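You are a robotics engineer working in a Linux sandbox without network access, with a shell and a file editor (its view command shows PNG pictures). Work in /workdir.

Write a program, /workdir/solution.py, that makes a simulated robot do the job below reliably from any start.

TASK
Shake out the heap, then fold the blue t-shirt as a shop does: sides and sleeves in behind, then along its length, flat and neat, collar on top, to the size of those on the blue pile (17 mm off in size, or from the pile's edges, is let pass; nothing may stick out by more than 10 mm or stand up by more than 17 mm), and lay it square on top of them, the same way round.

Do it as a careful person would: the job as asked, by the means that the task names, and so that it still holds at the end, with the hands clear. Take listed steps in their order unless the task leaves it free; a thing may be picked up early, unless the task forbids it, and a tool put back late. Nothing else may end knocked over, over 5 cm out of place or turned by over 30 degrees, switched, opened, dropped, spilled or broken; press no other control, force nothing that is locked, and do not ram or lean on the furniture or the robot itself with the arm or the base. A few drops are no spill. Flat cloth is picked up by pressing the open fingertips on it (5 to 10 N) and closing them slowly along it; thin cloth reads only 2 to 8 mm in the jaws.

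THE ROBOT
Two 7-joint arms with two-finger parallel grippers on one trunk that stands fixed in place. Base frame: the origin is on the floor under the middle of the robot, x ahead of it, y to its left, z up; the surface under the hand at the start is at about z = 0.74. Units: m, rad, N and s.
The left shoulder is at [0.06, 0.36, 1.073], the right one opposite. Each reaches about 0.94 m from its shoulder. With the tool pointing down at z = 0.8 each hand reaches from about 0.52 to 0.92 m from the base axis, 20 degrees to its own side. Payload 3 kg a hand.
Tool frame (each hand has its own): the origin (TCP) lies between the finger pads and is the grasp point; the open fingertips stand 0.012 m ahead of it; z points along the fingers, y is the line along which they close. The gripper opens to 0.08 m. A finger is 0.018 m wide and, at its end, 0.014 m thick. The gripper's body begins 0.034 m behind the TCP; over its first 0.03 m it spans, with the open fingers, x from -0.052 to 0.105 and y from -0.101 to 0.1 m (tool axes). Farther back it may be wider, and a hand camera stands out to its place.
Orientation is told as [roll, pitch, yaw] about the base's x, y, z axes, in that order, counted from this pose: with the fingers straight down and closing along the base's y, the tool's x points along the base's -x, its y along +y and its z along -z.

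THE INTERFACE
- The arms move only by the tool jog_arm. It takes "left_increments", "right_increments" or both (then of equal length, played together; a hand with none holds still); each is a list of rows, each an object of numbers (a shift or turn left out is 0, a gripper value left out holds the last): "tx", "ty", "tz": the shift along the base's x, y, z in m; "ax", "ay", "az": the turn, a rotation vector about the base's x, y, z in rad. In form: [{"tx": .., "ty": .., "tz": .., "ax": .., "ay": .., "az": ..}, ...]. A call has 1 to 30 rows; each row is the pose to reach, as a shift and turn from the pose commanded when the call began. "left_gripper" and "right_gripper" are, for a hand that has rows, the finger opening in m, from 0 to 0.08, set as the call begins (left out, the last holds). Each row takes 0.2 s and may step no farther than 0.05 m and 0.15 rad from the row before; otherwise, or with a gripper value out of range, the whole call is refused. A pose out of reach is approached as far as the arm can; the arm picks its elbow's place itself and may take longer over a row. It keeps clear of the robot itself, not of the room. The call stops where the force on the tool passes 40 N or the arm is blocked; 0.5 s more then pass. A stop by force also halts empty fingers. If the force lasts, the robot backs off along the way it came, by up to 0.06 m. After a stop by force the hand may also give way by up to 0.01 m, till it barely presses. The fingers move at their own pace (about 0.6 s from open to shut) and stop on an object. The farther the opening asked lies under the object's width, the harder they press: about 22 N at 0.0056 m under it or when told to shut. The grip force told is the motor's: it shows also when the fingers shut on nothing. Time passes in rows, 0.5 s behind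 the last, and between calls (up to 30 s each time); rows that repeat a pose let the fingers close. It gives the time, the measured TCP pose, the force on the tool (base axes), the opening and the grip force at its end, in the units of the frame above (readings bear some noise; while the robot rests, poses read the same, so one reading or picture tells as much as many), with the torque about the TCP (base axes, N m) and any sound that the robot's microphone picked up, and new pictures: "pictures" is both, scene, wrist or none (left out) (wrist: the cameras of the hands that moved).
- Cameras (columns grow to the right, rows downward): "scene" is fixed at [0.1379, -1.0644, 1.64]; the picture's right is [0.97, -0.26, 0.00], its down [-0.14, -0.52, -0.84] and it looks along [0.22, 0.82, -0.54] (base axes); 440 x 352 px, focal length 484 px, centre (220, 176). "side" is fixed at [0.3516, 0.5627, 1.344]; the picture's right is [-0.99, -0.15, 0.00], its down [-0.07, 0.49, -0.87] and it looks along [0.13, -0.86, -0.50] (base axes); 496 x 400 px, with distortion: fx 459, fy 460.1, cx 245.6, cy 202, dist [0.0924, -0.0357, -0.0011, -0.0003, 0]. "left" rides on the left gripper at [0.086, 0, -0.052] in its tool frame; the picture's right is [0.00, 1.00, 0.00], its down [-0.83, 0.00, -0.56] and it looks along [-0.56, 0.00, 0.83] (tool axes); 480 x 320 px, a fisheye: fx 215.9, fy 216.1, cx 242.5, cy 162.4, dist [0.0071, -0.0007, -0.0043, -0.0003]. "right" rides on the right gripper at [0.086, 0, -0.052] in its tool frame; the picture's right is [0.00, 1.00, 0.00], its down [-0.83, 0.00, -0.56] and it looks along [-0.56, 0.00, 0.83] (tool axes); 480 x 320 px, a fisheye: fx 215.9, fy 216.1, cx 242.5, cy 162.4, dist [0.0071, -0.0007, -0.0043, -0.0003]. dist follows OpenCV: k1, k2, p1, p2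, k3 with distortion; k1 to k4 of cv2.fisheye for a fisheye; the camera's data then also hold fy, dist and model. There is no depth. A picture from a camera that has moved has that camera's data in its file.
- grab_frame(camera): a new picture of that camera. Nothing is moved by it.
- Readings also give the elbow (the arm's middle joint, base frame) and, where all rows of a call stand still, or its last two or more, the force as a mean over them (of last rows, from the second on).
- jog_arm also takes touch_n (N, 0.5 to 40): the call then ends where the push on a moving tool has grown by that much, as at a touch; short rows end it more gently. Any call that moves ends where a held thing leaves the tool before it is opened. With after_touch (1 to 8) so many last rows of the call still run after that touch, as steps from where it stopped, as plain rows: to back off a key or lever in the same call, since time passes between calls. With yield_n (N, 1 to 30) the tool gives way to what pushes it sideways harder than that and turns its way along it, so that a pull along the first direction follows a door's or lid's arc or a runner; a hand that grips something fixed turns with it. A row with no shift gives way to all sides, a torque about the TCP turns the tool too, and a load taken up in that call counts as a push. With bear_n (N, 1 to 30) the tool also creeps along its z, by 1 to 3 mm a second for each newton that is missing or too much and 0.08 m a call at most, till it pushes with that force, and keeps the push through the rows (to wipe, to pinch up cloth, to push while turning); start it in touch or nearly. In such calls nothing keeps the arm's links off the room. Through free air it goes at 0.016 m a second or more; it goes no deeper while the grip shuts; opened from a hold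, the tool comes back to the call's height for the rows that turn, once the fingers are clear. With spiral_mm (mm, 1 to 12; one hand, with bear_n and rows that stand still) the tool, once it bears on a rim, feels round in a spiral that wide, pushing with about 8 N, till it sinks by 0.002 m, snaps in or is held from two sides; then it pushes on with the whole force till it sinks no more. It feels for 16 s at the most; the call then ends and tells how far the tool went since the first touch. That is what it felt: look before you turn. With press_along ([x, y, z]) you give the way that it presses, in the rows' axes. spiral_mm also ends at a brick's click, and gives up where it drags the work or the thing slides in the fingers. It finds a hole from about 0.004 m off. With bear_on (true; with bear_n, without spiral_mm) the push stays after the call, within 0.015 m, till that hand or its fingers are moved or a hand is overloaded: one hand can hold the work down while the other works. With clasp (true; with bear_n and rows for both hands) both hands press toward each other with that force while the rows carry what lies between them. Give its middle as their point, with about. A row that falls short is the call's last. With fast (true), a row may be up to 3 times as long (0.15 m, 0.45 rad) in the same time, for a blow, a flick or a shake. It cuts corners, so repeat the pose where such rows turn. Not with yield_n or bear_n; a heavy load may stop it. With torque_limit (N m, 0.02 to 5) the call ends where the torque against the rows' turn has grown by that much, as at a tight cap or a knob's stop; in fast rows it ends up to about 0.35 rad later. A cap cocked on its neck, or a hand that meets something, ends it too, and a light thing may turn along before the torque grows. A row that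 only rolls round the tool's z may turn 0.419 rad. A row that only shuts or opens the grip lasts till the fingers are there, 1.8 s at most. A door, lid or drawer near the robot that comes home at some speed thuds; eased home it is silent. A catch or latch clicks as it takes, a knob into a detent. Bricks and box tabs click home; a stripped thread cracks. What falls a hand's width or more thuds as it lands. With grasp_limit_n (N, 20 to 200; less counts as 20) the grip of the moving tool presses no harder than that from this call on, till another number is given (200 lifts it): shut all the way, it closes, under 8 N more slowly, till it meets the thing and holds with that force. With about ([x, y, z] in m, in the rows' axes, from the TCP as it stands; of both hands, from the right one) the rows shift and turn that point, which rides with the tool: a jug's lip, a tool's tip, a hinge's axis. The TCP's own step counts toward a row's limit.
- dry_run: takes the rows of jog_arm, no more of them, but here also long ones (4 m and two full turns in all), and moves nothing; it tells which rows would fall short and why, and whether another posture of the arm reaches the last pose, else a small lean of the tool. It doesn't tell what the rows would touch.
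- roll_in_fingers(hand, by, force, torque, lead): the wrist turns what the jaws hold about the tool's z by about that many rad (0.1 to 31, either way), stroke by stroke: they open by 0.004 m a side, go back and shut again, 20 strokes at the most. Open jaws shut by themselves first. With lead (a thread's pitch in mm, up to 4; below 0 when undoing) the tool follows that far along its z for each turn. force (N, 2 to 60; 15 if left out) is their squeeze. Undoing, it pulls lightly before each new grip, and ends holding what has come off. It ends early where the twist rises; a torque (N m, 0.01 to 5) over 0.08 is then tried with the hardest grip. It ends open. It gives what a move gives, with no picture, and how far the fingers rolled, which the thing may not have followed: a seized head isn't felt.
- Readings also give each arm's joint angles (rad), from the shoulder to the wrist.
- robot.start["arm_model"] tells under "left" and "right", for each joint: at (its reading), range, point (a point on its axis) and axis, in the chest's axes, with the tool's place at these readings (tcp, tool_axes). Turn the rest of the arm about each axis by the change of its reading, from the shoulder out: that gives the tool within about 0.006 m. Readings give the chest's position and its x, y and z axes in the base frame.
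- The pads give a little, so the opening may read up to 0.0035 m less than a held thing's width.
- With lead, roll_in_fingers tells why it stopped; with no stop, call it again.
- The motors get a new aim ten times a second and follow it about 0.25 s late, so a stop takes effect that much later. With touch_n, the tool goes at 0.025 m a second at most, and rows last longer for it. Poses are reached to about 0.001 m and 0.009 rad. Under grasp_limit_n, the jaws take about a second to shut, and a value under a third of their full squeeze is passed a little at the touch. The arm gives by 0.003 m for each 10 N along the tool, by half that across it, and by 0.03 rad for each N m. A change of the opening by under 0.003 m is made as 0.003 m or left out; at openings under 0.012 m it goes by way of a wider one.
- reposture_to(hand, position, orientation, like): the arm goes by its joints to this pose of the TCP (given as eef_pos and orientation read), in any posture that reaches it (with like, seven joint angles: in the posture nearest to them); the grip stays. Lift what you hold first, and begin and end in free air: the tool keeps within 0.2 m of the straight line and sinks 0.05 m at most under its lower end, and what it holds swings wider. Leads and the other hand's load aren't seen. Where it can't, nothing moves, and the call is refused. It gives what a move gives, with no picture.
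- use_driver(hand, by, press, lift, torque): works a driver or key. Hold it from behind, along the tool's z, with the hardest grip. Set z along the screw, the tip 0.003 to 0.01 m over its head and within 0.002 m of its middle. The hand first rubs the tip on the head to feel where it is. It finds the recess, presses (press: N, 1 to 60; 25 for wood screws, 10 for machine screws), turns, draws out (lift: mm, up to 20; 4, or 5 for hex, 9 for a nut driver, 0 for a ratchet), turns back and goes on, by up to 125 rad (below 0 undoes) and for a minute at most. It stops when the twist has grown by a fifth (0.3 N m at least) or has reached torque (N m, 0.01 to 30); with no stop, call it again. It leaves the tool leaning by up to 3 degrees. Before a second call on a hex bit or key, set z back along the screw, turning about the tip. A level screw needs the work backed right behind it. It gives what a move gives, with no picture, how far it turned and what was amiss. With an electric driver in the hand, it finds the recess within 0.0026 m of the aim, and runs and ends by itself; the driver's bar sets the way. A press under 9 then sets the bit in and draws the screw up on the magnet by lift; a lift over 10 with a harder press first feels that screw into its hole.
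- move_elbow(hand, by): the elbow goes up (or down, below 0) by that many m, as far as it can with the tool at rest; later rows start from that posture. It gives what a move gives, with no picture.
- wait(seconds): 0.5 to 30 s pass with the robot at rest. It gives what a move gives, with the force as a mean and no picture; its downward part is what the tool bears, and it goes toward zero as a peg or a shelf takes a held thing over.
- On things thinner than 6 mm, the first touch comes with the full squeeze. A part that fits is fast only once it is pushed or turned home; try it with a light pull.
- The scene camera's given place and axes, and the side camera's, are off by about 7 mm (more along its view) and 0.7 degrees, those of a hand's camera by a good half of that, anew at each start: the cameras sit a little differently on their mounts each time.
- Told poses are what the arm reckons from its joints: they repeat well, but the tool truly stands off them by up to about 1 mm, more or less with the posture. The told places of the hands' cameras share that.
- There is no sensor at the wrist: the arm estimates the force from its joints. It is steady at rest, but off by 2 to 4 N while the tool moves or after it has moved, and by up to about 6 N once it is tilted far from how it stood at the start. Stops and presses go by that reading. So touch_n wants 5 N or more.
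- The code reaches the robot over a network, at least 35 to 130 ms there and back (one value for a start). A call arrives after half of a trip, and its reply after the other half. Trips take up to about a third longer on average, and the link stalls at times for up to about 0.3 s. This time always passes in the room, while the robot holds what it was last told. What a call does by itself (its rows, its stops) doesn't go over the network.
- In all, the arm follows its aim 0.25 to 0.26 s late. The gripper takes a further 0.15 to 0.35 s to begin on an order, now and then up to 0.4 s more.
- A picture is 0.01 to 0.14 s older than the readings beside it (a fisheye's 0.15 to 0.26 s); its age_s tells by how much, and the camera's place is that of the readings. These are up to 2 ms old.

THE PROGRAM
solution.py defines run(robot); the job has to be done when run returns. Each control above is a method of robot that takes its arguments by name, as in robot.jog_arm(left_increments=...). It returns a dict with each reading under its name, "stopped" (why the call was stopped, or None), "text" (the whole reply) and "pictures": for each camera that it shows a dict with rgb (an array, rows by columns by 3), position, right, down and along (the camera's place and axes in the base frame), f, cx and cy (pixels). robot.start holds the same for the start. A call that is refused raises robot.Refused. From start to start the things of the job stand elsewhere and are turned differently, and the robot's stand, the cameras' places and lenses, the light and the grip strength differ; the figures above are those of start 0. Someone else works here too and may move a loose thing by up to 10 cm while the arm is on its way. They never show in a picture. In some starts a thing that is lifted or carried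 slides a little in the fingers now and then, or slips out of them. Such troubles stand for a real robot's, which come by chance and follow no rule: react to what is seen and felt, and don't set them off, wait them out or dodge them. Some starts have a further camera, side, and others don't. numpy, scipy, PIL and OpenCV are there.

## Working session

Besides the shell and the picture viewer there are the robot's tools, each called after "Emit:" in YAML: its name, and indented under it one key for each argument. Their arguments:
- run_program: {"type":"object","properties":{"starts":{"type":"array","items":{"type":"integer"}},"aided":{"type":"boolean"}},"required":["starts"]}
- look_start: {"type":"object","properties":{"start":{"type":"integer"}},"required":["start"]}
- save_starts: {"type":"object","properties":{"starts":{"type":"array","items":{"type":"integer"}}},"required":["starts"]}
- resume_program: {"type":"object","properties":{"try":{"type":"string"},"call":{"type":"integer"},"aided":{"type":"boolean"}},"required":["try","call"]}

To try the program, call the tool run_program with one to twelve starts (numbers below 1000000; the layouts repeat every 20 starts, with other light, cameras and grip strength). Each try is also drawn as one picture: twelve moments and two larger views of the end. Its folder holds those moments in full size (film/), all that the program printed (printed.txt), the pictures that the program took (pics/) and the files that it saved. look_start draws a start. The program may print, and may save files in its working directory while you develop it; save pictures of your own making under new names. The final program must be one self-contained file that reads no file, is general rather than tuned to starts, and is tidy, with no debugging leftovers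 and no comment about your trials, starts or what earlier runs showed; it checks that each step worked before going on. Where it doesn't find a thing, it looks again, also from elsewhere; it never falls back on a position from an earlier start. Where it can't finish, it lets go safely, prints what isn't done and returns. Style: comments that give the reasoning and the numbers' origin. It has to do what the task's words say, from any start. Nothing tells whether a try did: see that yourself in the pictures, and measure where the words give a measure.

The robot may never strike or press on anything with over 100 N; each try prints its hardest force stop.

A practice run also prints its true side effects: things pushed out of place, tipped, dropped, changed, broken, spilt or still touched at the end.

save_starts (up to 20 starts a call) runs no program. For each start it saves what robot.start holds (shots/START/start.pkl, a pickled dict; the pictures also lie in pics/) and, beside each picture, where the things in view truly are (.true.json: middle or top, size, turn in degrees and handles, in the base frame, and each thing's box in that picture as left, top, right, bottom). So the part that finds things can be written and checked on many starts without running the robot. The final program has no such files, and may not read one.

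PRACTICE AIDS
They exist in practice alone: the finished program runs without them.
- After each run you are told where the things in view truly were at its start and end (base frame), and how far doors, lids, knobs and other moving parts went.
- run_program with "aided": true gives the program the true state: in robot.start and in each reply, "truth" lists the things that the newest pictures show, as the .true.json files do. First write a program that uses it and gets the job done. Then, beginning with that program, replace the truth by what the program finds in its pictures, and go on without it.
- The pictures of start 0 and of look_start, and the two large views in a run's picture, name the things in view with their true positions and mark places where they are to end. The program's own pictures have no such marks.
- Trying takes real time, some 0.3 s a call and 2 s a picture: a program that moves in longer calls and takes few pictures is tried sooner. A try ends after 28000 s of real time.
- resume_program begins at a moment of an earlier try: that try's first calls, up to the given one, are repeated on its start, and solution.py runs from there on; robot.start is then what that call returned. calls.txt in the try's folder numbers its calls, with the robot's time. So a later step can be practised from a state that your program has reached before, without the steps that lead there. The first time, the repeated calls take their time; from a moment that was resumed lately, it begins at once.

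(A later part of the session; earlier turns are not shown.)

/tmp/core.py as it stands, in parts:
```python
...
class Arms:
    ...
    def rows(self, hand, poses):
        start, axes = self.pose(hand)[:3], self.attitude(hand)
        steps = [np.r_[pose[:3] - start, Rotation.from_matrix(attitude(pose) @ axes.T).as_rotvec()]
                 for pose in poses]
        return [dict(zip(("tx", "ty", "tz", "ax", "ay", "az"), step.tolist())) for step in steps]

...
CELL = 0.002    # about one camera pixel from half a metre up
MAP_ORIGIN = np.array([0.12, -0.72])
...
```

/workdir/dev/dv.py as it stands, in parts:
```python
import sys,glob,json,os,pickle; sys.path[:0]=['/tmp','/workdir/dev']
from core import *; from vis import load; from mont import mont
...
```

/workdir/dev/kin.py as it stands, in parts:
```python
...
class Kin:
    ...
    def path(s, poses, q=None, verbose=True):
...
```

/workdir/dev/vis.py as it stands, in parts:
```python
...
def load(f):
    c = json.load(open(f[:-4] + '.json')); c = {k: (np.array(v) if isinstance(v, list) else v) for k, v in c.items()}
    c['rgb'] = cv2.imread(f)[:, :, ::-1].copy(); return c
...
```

View /workdir/view/m.png

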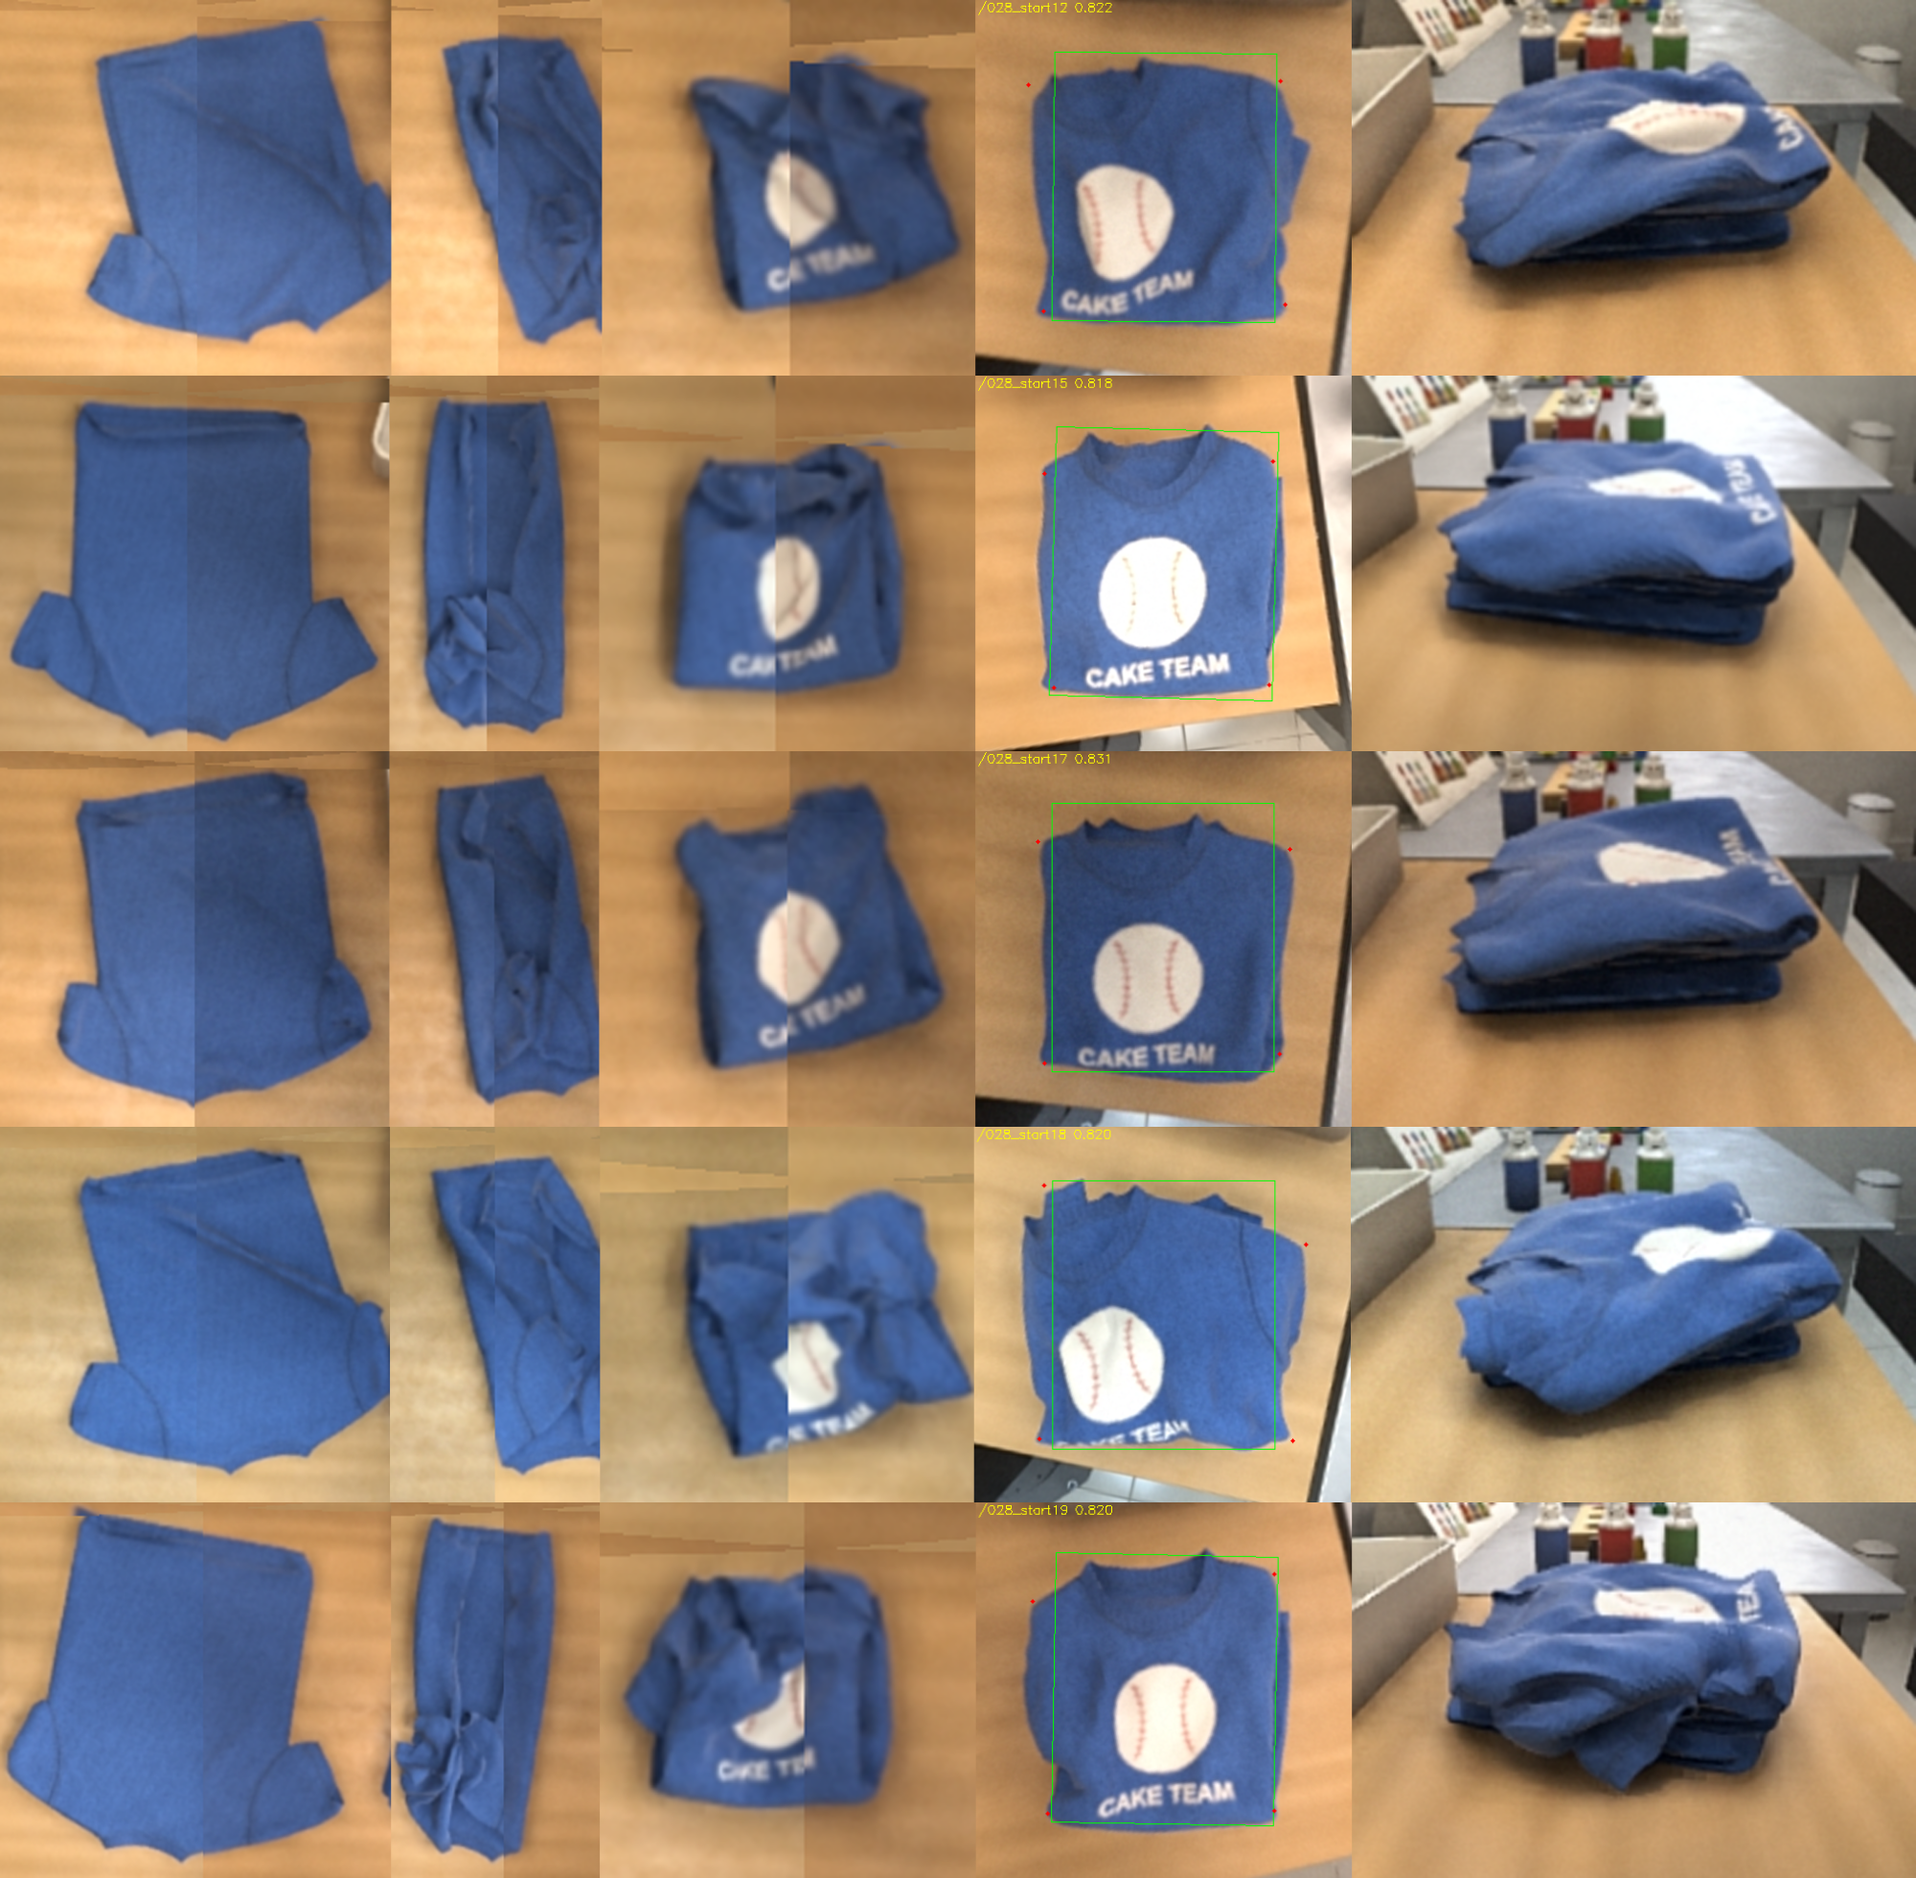

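```bash
cd /workdir; cat > dev/seq.py <<'E'
# seq.py width run_start:call,call,... : maps (no overlay) at these calls, one row each
import sys,glob; sys.path[:0]=['/tmp','/workdir/dev']
from dv import *
w=int(sys.argv[1]); rows=[]
for a in sys.argv[2:]:
    d,sel=a.split(':'); fs=sorted(glob.glob(f'/workdir/runs/{d}/map_*.npz')); num=lambda f:int(f[-7:-4])
    if '-' in sel: lo,hi=map(int,sel.split('-')); fs=[f for f in fs if lo<=num(f)<=hi]
    else: fs=[f for f in fs if str(num(f)) in sel.split(',')]
    ims=[]
    for f in fs:
        z=np.load(f); e=float(z['edge']); m=float(z['middle'])
        r0,r1=(int((x-MAP_ORIGIN[0])/CELL) for x in (e-0.02,e+0.6)); c0,c1=(int((y-MAP_ORIGIN[1])/CELL) for y in (m-0.31,m+0.31))
        im=cv2.resize((255*(z['im'][r0:r1,c0:c1][::-1,::-1]/255)**0.85).astype(np.uint8),(w,w),interpolation=cv2.INTER_CUBIC); cv2.putText(im,f'{d[-7:]} {num(f)}',(2,12),0,0.45,(0,0,0),1); ims.append(im)
    rows.append(ims)
n=max(map(len,rows)); cv2.imwrite('/workdir/view/m.png',np.vstack([np.hstack(r+[np.zeros((w,w,3),np.uint8)]*(n-len(r))) for r in rows]))
E
python3 dev/seq.py 380 028_start12:105-151 028_start18:178-215 028_start17:147-184 028_start19:206,213,220,253,264
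```

```text
(no output)
```

View /workdir/view/m.png

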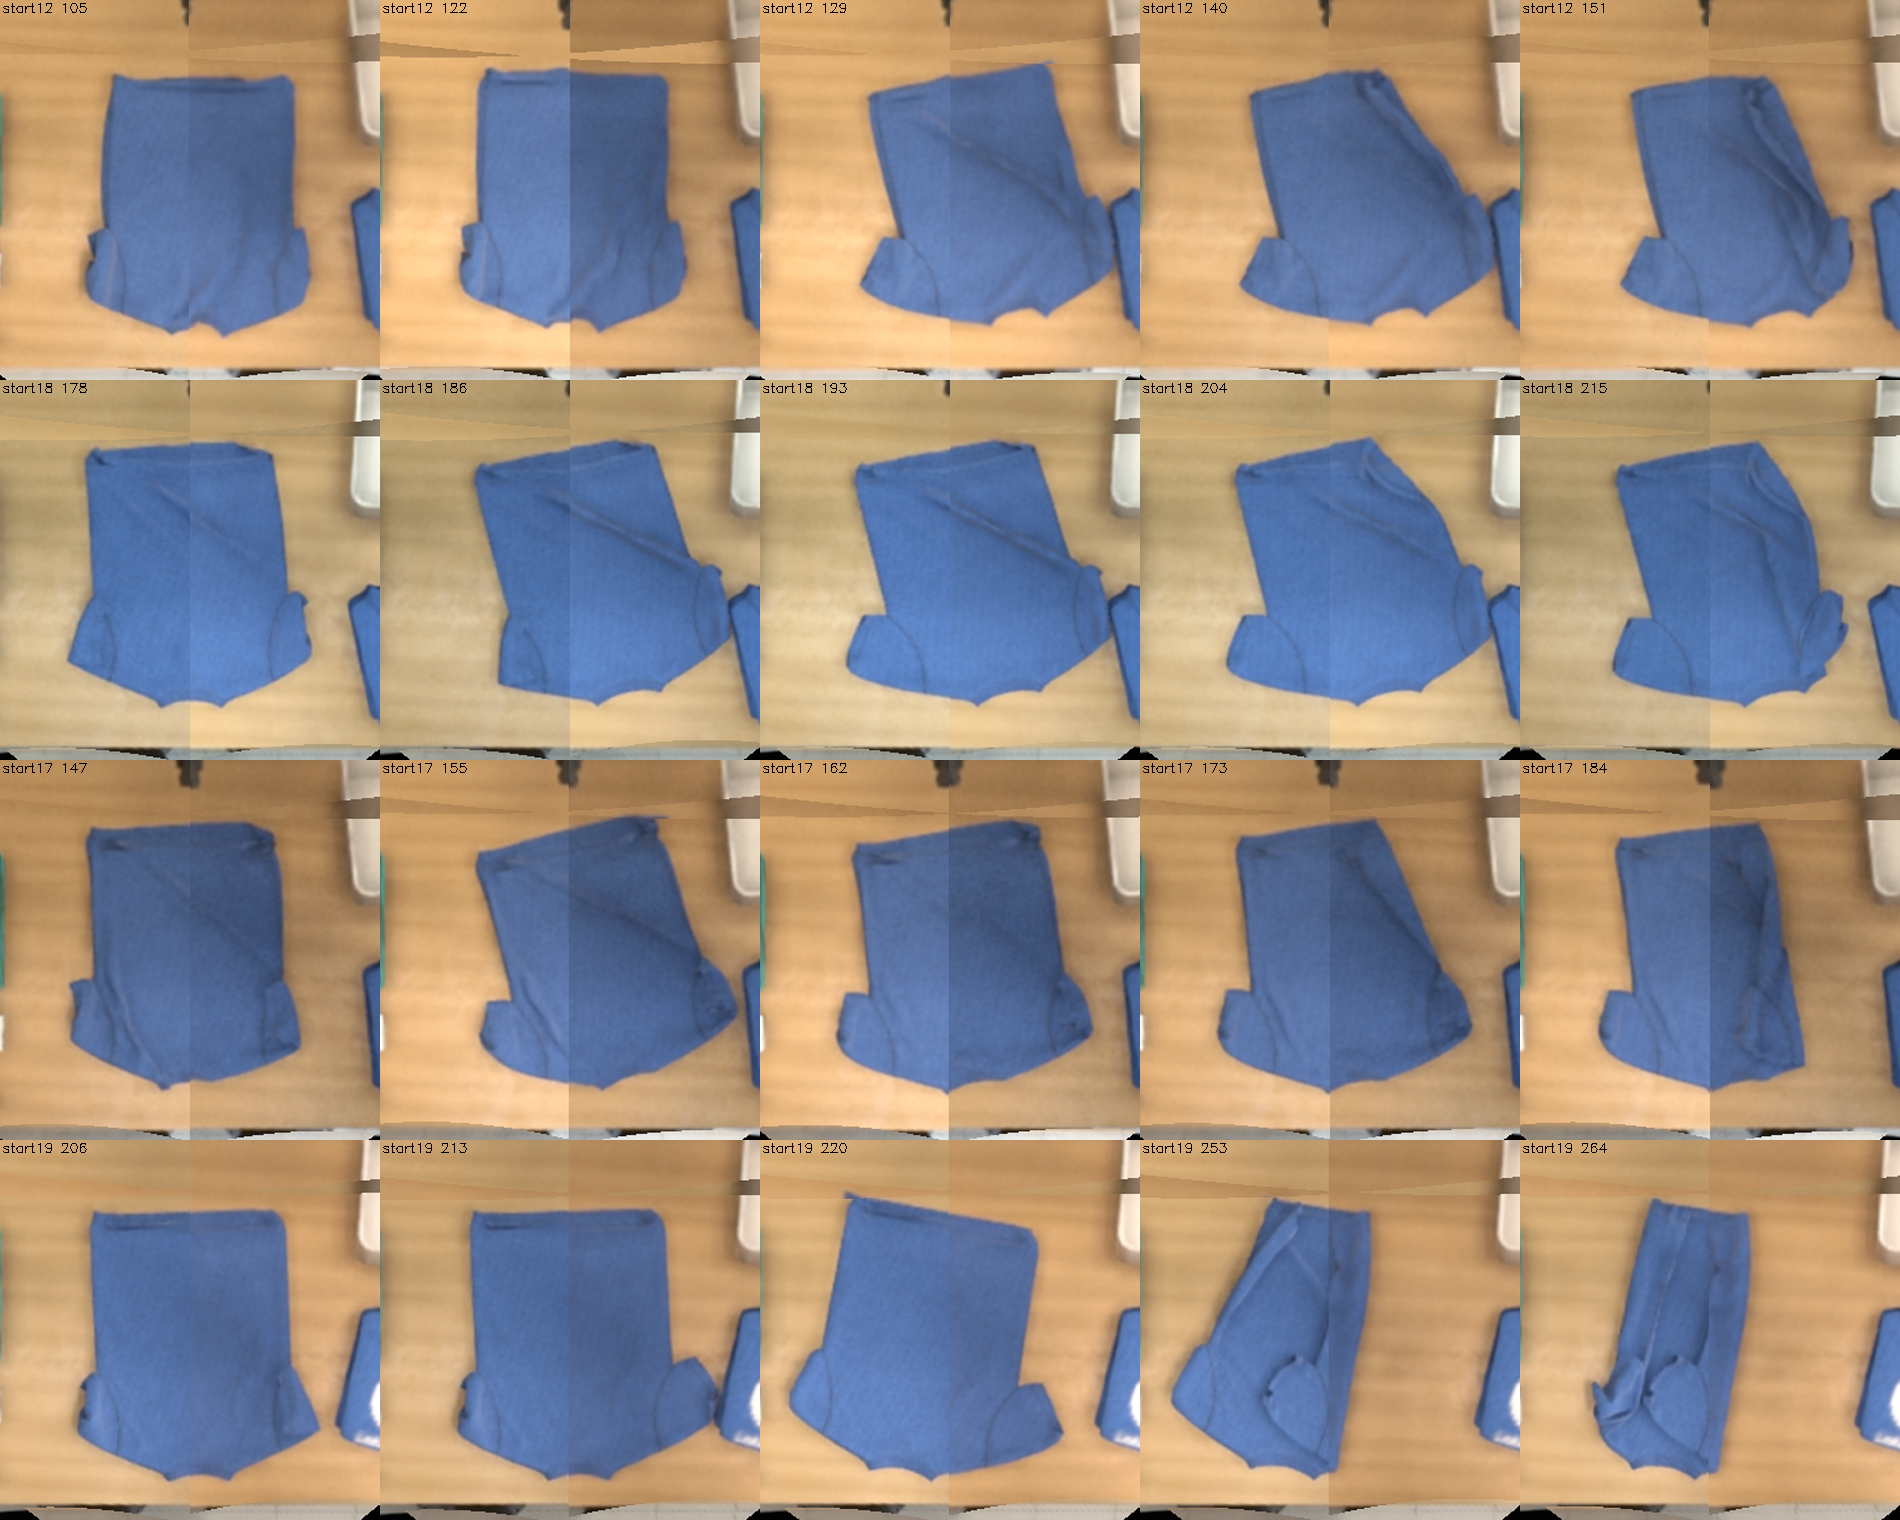

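```bash
cd /workdir; for p in 13:76 13:132 14:75 15:208 16:75 16:167 16:187; do s=${p%:*}; c=${p#*:}; echo "== $p"; grep -A2 -E "^\[($((c-1))|$c)\]" runs/028_start$s/log.txt | grep -vE '^--|TRUTH|^>>>|^!!!' | cut -c1-330; done; python3 dev/seq.py 270 028_start14:60-182 028_start18:60-170 028_start15:60-215 028_start13:60-175 028_start16:60-194
```

```text
== 13:76
[75] carry<lay<lay_by_hem  t=138.3 real=1027 L[0.324, 0.111, 1.15, -1.572, -0.002, 0.452] w=0.0029 F=[-0.7, -3.3, 0.6] R[0.324, -0.191, 1.15, 1.566, 0.001, -0.446] w=0.0042 F=[-1.5, 1.7, 1.1] 
      Q [2.192, -0.805, -0.939, 2.183, -0.668, 1.97, -0.112] [-0.005, -0.754, 0.609, 2.429, -0.002, 1.56, -1.14]
[76] carry<lay<lay_by_hem  t=140.3 real=1042 L[0.425, 0.111, 1.048, -1.572, -0.002, 0.452] w=0.0029 F=[-1.7, -3.2, 0.3] R[0.418, -0.191, 1.056, 1.566, 0.001, -0.446] w=0.0042 F=[-2.1, 1.7, 1.9] 
      TEXT ['right hand out of reach, approached as far as the arm can: row 5 (row 5: the arm would meet the other arm; short by 0.012 m and 0.0 rad)']
      Q [2.381, -0.963, -1.299, 2.149, -0.986, 1.892, -0.147] [-0.176, -0.408, 0.73, 2.431, -0.133, 1.237, -1.028]
== 13:132
[131] carry<lay<lay_by_hem  t=266.6 real=1933 L[0.384, -0.139, 1.12, -0.183, -0.004, 0.001] w=0.0025 F=[0.0, -0.4, 0.2] R[0.555, -0.388, 1.12, 2.167, 0.002, 0.002] w=0.0034 F=[-1.1, -1.5, -0.2] 
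      Q [0.232, 0.162, 0.812, 1.794, -0.122, 1.239, 0.895] [0.262, -0.201, -0.3, 2.157, -0.061, 1.175, -2.176]
[132] carry<lay<lay_by_hem  t=273.0 real=1981 L[0.427, 0.034, 0.773, 0.899, -0.0, 0.004] w=0.0023 F=[-0.1, -1.5, -0.3] R[0.724, 0.08, 0.763, 3.273, 0.145, 0.099] w=0.0036 F=[-1.0, -1.9, -0.4] 
      TEXT ['left hand out of reach, approached as far as the arm can: row 26 (row 26: the arm would meet the other arm; short by 0.013 m and 0.017 rad)']
      Q [0.41, 0.469, 0.26, 2.379, -0.377, 0.332, 1.901] [0.52, 1.155, 0.099, 1.091, -0.126, 0.726, -2.632]
== 14:75
[74] carry<lay<lay_by_hem  t=126.3 real=1036 L[0.52, 0.366, 1.12, -2.166, 0.166, 0.241] w=0.0031 F=[-2.3, 0.4, -1.1] R[0.35, 0.117, 1.119, 0.97, -0.168, -0.249] w=0.0036 F=[-0.1, 0.2, -1.1] 
      Q [0.112, -0.382, -0.04, 2.391, -0.319, 1.005, -1.937] [0.56, 0.223, 0.513, 1.644, -0.079, 1.602, 0.119]
[75] carry<lay<lay_by_hem  t=133.6 real=1093 L[0.687, -0.032, 0.825, -3.214, 0.304, -0.017] w=0.0031 F=[-0.6, 1.8, -1.8] R[0.386, -0.014, 0.819, -0.093, -0.297, 0.019] w=0.0036 F=[-0.3, 1.0, -1.2] 
      TEXT ['left hand out of reach, approached as far as the arm can: row 23 (row 23: the arm would meet the other arm; short by 0.01 m and 0.017 rad)']
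      Q [2.859, -1.403, -1.859, 1.517, -1.677, 1.178, -1.932] [0.435, 0.361, 0.318, 2.33, 0.162, 0.679, 0.698]
== 15:208
[207] straighten_elbow<go<approach reposture_to t=392.3 real=2594 R[0.45, -0.419, 1.08, 2.497, 0.177, -0.079] w=0.0352 F=[-2.5, 1.6, 1.2] 
      Q [-0.335, -0.452, 0.164, 2.491, 0.072, 1.15, -0.307] [0.569, -0.726, -0.644, 2.63, -0.588, 1.021, -2.189]
[208] go<approach<pinch  t=397.5 real=2600 L[0.375, -0.053, 0.94, -0.091, -0.003, 0.002] w=0.0354 F=[0.1, -0.9, 1.7] R[0.642, -0.112, 0.93, 2.778, 0.217, -0.083] w=0.0352 F=[-0.1, 1.1, 0.5] 
      TEXT ['left hand out of reach, approached as far as the arm can: row 19 (row 19: the arm would meet the other arm; short by 0.033 m and 0.0 rad)']
      Q [-0.003, 0.175, 0.925, 2.304, -0.204, 0.745, 0.974] [0.511, 0.36, -0.091, 2.018, -0.23, 0.613, -2.171]
== 16:75
[74] carry<stretch<lay_by_hem  t=122.2 real=891 L[0.374, 0.216, 1.337, -1.572, 0.0, 0.0] w=0.0034 F=[0.1, 0.3, 1.3] R[0.373, -0.085, 1.337, 1.572, -0.003, -0.002] w=0.0036 F=[0.8, 1.7, -0.5] 
      Q [-0.234, -0.648, 0.393, 1.923, 0.239, 1.822, -1.426] [0.478, -0.368, 0.178, 1.759, 0.065, 1.751, -0.916]
    -> span 0.302
[75] carry<lay<lay_by_hem  t=125.8 real=916 L[0.439, 0.299, 1.24, -1.838, 0.117, 0.434] w=0.0034 F=[-1.5, -4.7, 1.3] R[0.361, -0.007, 1.258, 1.358, -0.094, -0.442] w=0.0036 F=[1.4, 5.5, -1.4] 
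      TEXT ['right hand out of reach, approached as far as the arm can: row 6 (row 6: the arm would meet the other arm; short by 0.026 m and 0.052 rad)']
      Q [1.196, -0.674, -0.548, 2.166, -0.733, 1.777, -1.133] [0.536, 0.0, 0.421, 1.552, -0.19, 2.004, -0.445]
== 16:167
[166] carry<lay<lay_by_hem  t=304.9 real=2168 L[0.516, 0.391, 1.12, -2.166, 0.175, 0.255] w=0.0026 F=[-4.4, -1.8, 1.7] R[0.347, 0.143, 1.12, 0.974, -0.167, -0.246] w=0.0027 F=[3.8, 3.5, -0.6] 
      Q [0.223, -0.408, -0.188, 2.41, -0.401, 1.002, -1.927] [0.393, 0.353, 0.78, 1.545, -0.185, 1.639, 0.22]
[167] carry<lay<lay_by_hem  t=312.3 real=2236 L[0.679, -0.043, 0.795, -3.253, 0.293, -0.037] w=0.0026 F=[-4.7, 4.3, 1.3] R[0.38, -0.017, 0.786, -0.133, -0.303, 0.038] w=0.0027 F=[3.9, 0.3, -0.9] 
      TEXT ['left hand out of reach, approached as far as the arm can: row 25 (row 25: the arm would meet the other arm; short by 0.016 m and 0.017 rad)']
      Q [2.859, -1.545, -1.794, 1.499, -1.805, 1.223, -1.963] [0.216, 0.476, 0.51, 2.346, -0.005, 0.583, 0.838]
== 16:187
[186] carry<lay<lay_by_hem  t=354.2 real=2426 L[0.5, 0.399, 1.12, -2.167, 0.084, 0.121] w=0.0032 F=[0.2, 0.8, -0.1] R[0.347, 0.177, 1.119, 0.975, -0.084, -0.121] w=0.0032 F=[-1.8, 2.5, -1.7] 
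      Q [0.298, -0.428, -0.309, 2.384, -0.279, 1.098, -2.039] [0.682, 0.279, 0.454, 1.58, -0.098, 1.454, 0.173]
[187] carry<lay<lay_by_hem  t=361.6 real=2510 L[0.664, -0.04, 0.772, -3.258, 0.151, -0.018] w=0.0032 F=[-2.0, 2.1, 2.2] R[0.396, -0.018, 0.763, -0.126, -0.149, 0.014] w=0.0032 F=[0.3, 2.6, 0.7] 
      TEXT ['left hand out of reach, approached as far as the arm can: row 25 (row 25: joint 1, 2 at its end (1 is at the shoulder); short by 0.017 m and 0.017 rad)']
      Q [2.859, -1.719, -1.653, 1.454, -1.845, 1.4, -2.058] [0.548, 0.478, 0.206, 2.365, 0.04, 0.412, 0.826]
```

View /workdir/view/m.png

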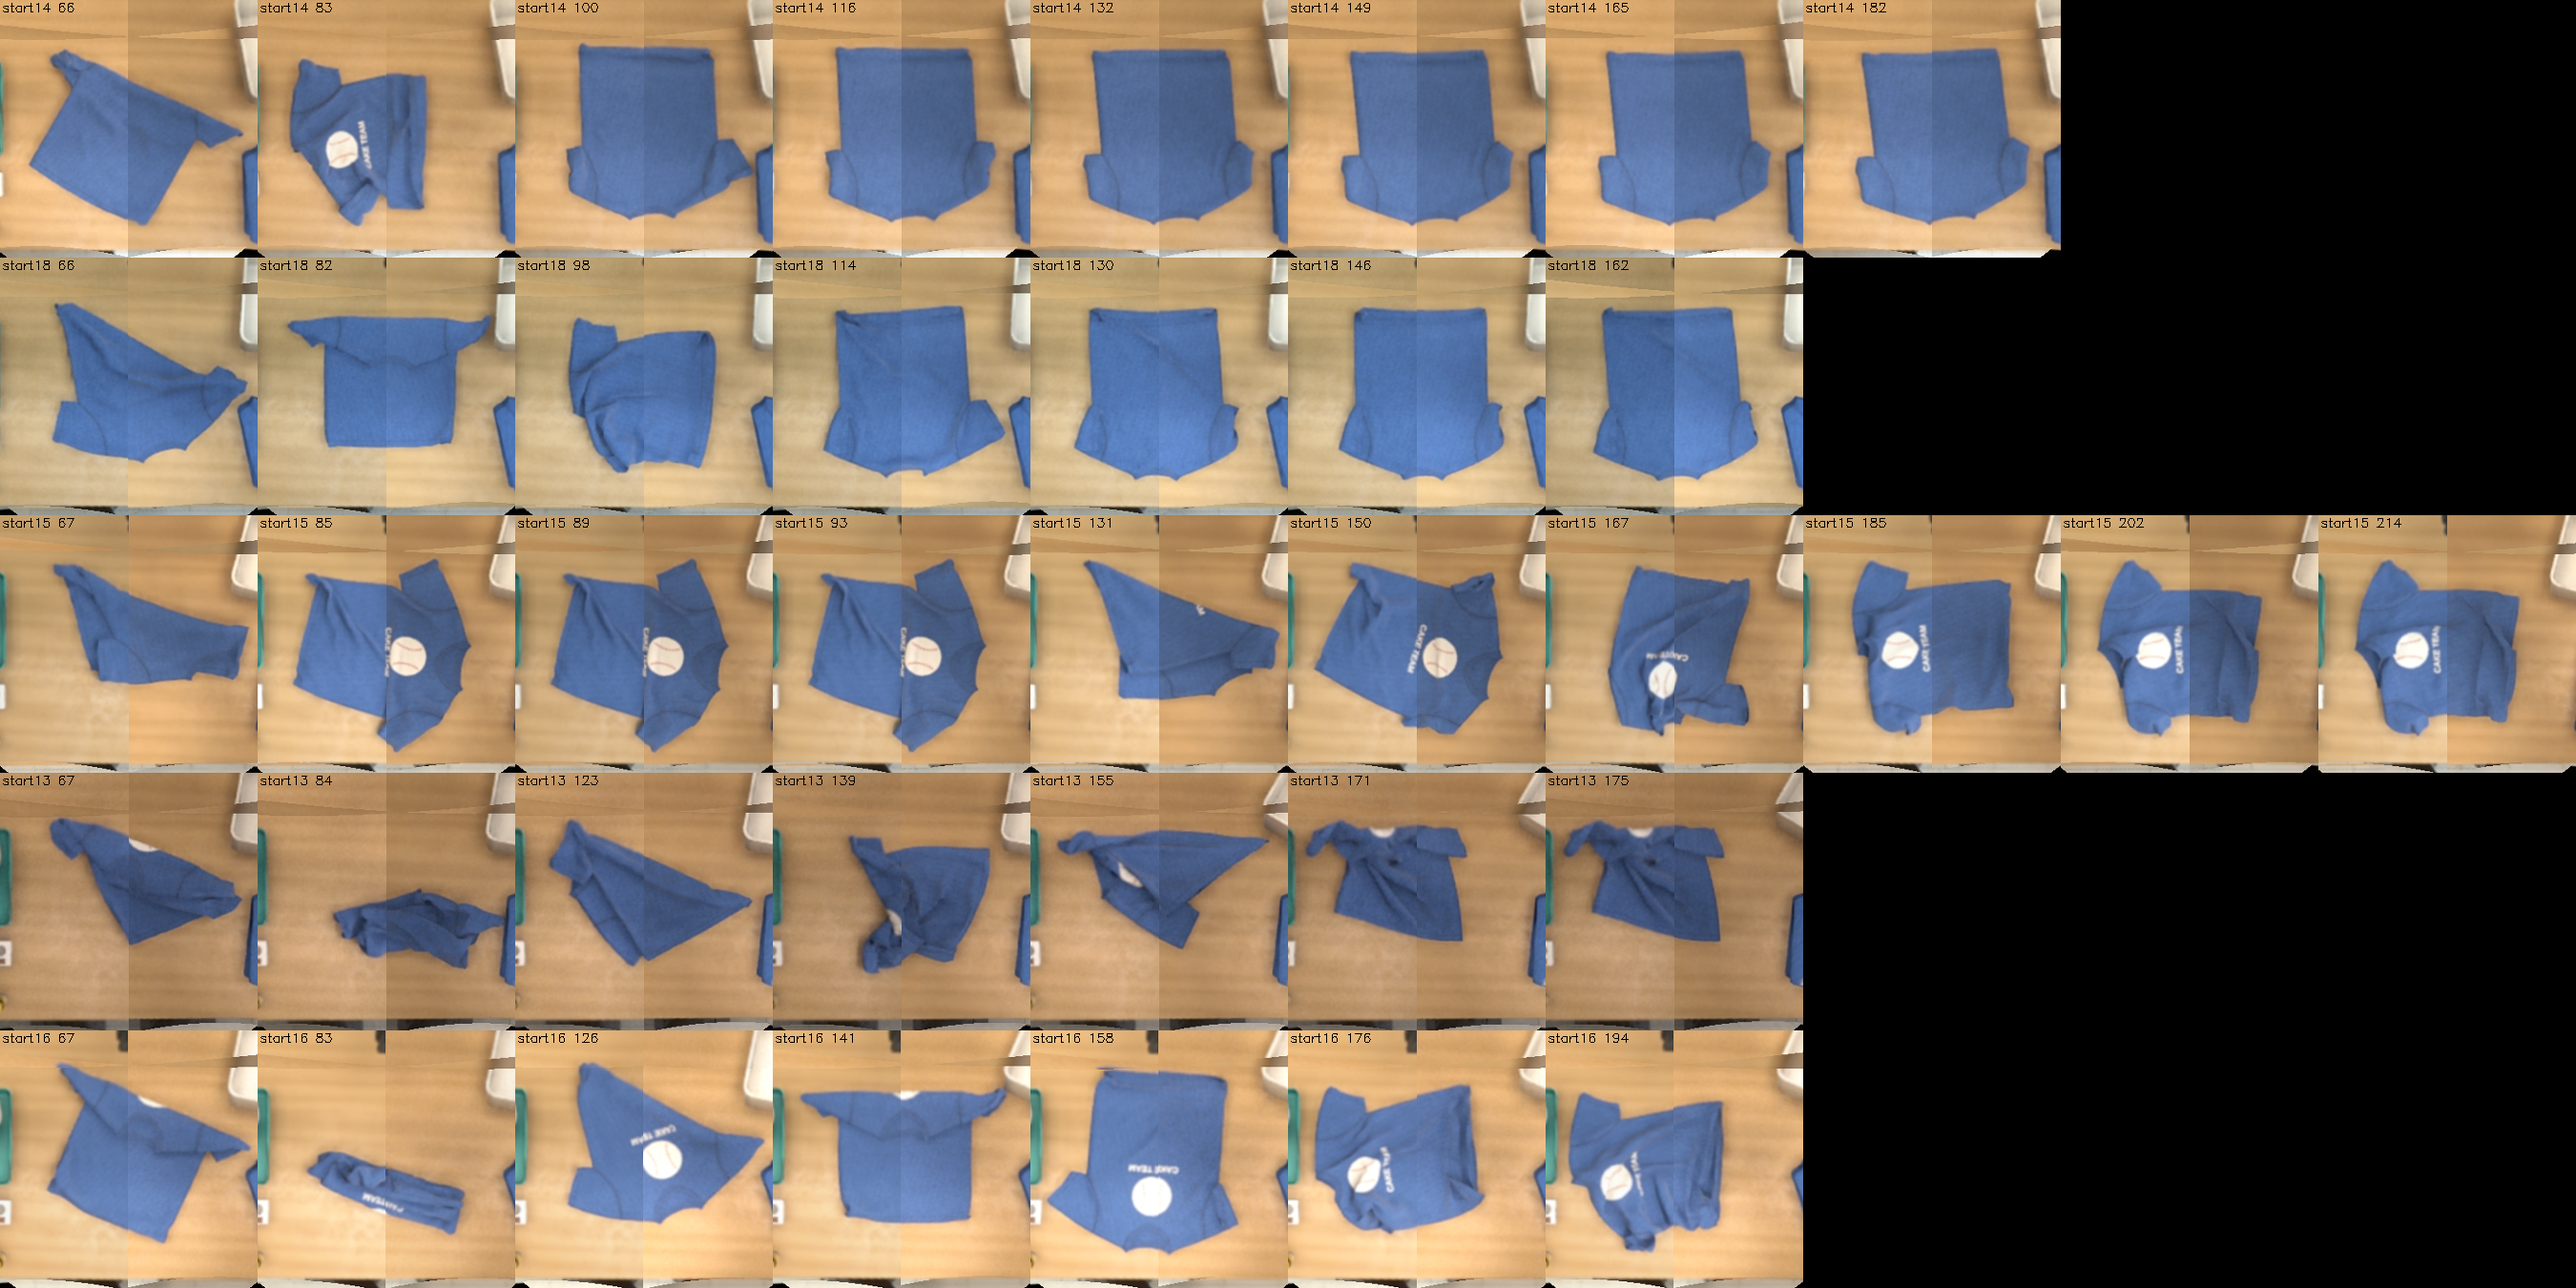

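```bash
cd /workdir; cat dev/dv.py | head -50; cat dev/t_pair.py; ls runs/028_start13/pics | head -40 | tr '\n' ' '; grep -E "snap" runs/028_start13/log.txt | head -20
```

```text
import sys,glob,json,os,pickle; sys.path[:0]=['/tmp','/workdir/dev']
from core import *; from vis import load; from mont import mont
def truth(d,name):
    T={}
    for l in open(d+'/log.txt'):
        if 'TRUTH' in l:
            o=json.loads(l.split('TRUTH')[1])
            if o['name']==name and (name=='blue t-shirt' or o['centre'][2]>0.765): T=o
    return T
class Pic:
    def __init__(s,colour,xr,yr,k=2):
        s.xr,s.yr,s.k=xr,yr,k
        i0,j0=np.round((np.array([xr[0],yr[0]])-MAP_ORIGIN)/CELL).astype(int); i1,j1=np.round((np.array([xr[1],yr[1]])-MAP_ORIGIN)/CELL).astype(int)
        i0=max(i0,0); j0=max(j0,0); i1=min(i1,colour.shape[0]-1); j1=min(j1,colour.shape[1]-1)
        s.top=MAP_ORIGIN+CELL*np.array([i1,j1])
        im=np.clip(colour[i0:i1+1,j0:j1+1][::-1,::-1,::-1],0,255).astype(np.uint8)
        s.im=cv2.resize(im,None,fx=k,fy=k,interpolation=cv2.INTER_CUBIC)
    def px(s,P): return (((s.top-np.atleast_2d(P)[:,:2])/CELL+0.5)*s.k-0.5)[:,::-1]
    def poly(s,P,c,closed=True): cv2.polylines(s.im,[np.round(s.px(P)*16).astype(np.int32)],closed,c,1,cv2.LINE_AA,4); return s
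    def dot(s,P,c,r=3):
        for p in s.px(P): cv2.circle(s.im,tuple(np.round(p).astype(int)),r,c,-1)
        return s
    def mask(s,m,c):
        for q in cv2.findContours(m.astype(np.uint8),cv2.RETR_LIST,cv2.CHAIN_APPROX_NONE)[0]: s.poly(MAP_ORIGIN+CELL*q[:,0,::-1],c)
        return s
    def text(s,t,y=12): cv2.putText(s.im,t,(2,y),0,0.45,(0,255,255),1); return s
def box(t):
    V=heading(np.radians(t['yaw']+90)); U=leftward(V); c=np.array(t['centre'][:2])
    return [c+a*U*t['size'][0]/2+b*V*t['size'][1]/2 for a,b in ((1,1),(1,-1),(-1,-1),(-1,1))]
import sys,glob,re,time; sys.path[:0]=['/tmp','/workdir/dev']
from dv import *
from numpy import array
def job_for(f):
    d=np.load(f); run=os.path.dirname(f)
    P=None
    for l in open(run+'/log.txt'):
        if "-> {'origin'" in l and 'width' in l: P=eval(l.split('->')[1]); break
        if 'PILE' in l: P=json.loads(l.split('PILE')[1]); break
    pile=Pile.__new__(Pile); vars(pile).update({k:np.array(v) if isinstance(v,list) else v for k,v in P.items()})
    T=Table.__new__(Table); T.things=d['things']; T.edge=float(d['edge']); T.wall=T.edge+0.64; T.shirt=d['shirt']; T.white=d['white']
    on=polygon_mask(pile.corners(0.016)); beyond=(MAP_XY[...,0]<T.edge+0.01)|(MAP_XY[...,0]>T.wall-0.02)
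    T.height=np.select([MAP_XY[...,0]>T.wall-0.015,grown(T.things,0.006),on],[1.0,T.THING,pile.top-TABLE+0.004],0.0)
    T.hand_room=clearance(T.height>=T.THING); T.cloth_room=clearance(T.things|beyond|on)
    J=Job.__new__(Job); J.table=T; J.pile=pile; J.middle=float(d['middle']); return J
if __name__=='__main__':
  for f in sorted(glob.glob('/workdir/runs/%s_start*/map_*.npz'%sys.argv[1])):
    J=job_for(f); m=J.table.shirt
    if area(m)<0.05: continue
    hem=find_hem(m); t=time.time()
    if hem: pair=[just_inside(m,c) for c in hem[1:]]; pairs=[pair,pair[::-1]]
    else: pairs=[o for p in loose_corner_pairs(m) for o in (p,p[::-1])]
    out=[]
    for p in pairs:
        try: q=J.pair_poses(*p); c=bearing(p[0]-p[1])-QUARTER; out.append('ok'+str([(round(np.degrees(wrap(q[h][3]-c+SIDE[h]*QUARTER))),round(float(np.linalg.norm(q[h][4:])),2)) for h in HANDS]))
        except Setback as e: out.append(str(e)[:20])
    print(f.split('start')[1][:-4],'hem' if hem else 'tips',out,'%.1f'%(time.time()-t))
000_left.json 000_left.png 000_right.json 000_right.png 000_scene.json 000_scene.png 000_side.json 000_side.png 002_right.json 002_right.png 004_right.json 004_right.png 007_right.json 007_right.png 009_right.json 009_right.png 011_right.json 011_right.png 016_left.json 016_left.png 019_left.json 019_left.png 021_left.json 021_left.png 025_right.json 025_right.png 029_left.json 029_left.png 030_right.json 030_right.png 032_left.json 032_left.png 033_right.json 033_right.png 047_right.json 047_right.png 063_left.json 063_left.png 084_left.json 084_left.png [2] snap right picture<find_pile<calibrate
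[4] snap right picture<calibrate<do
[6] snap right picture<calibrate<do
[8] snap right picture<calibrate<do
[10] snap right picture<calibrate<do
[14] snap left picture<calibrate<do
[16] snap left picture<calibrate<do
[18] snap left picture<calibrate<do
[21] snap right picture<measure_pile<do
[24] snap left picture<look<spread_out
[25] snap right picture<look<spread_out
[27] snap left picture<look<spread_out
[28] snap right picture<look<spread_out
[38] snap right picture<pinch_far_end<shake_out
[50] snap left picture<pinch_far_end<shake_out
[66] snap left picture<look<spread_out
[67] snap right picture<look<spread_out
[83] snap left picture<look<spread_out
[84] snap right picture<look<spread_out
[94] snap left picture<pinch_far_end<shake_out
```

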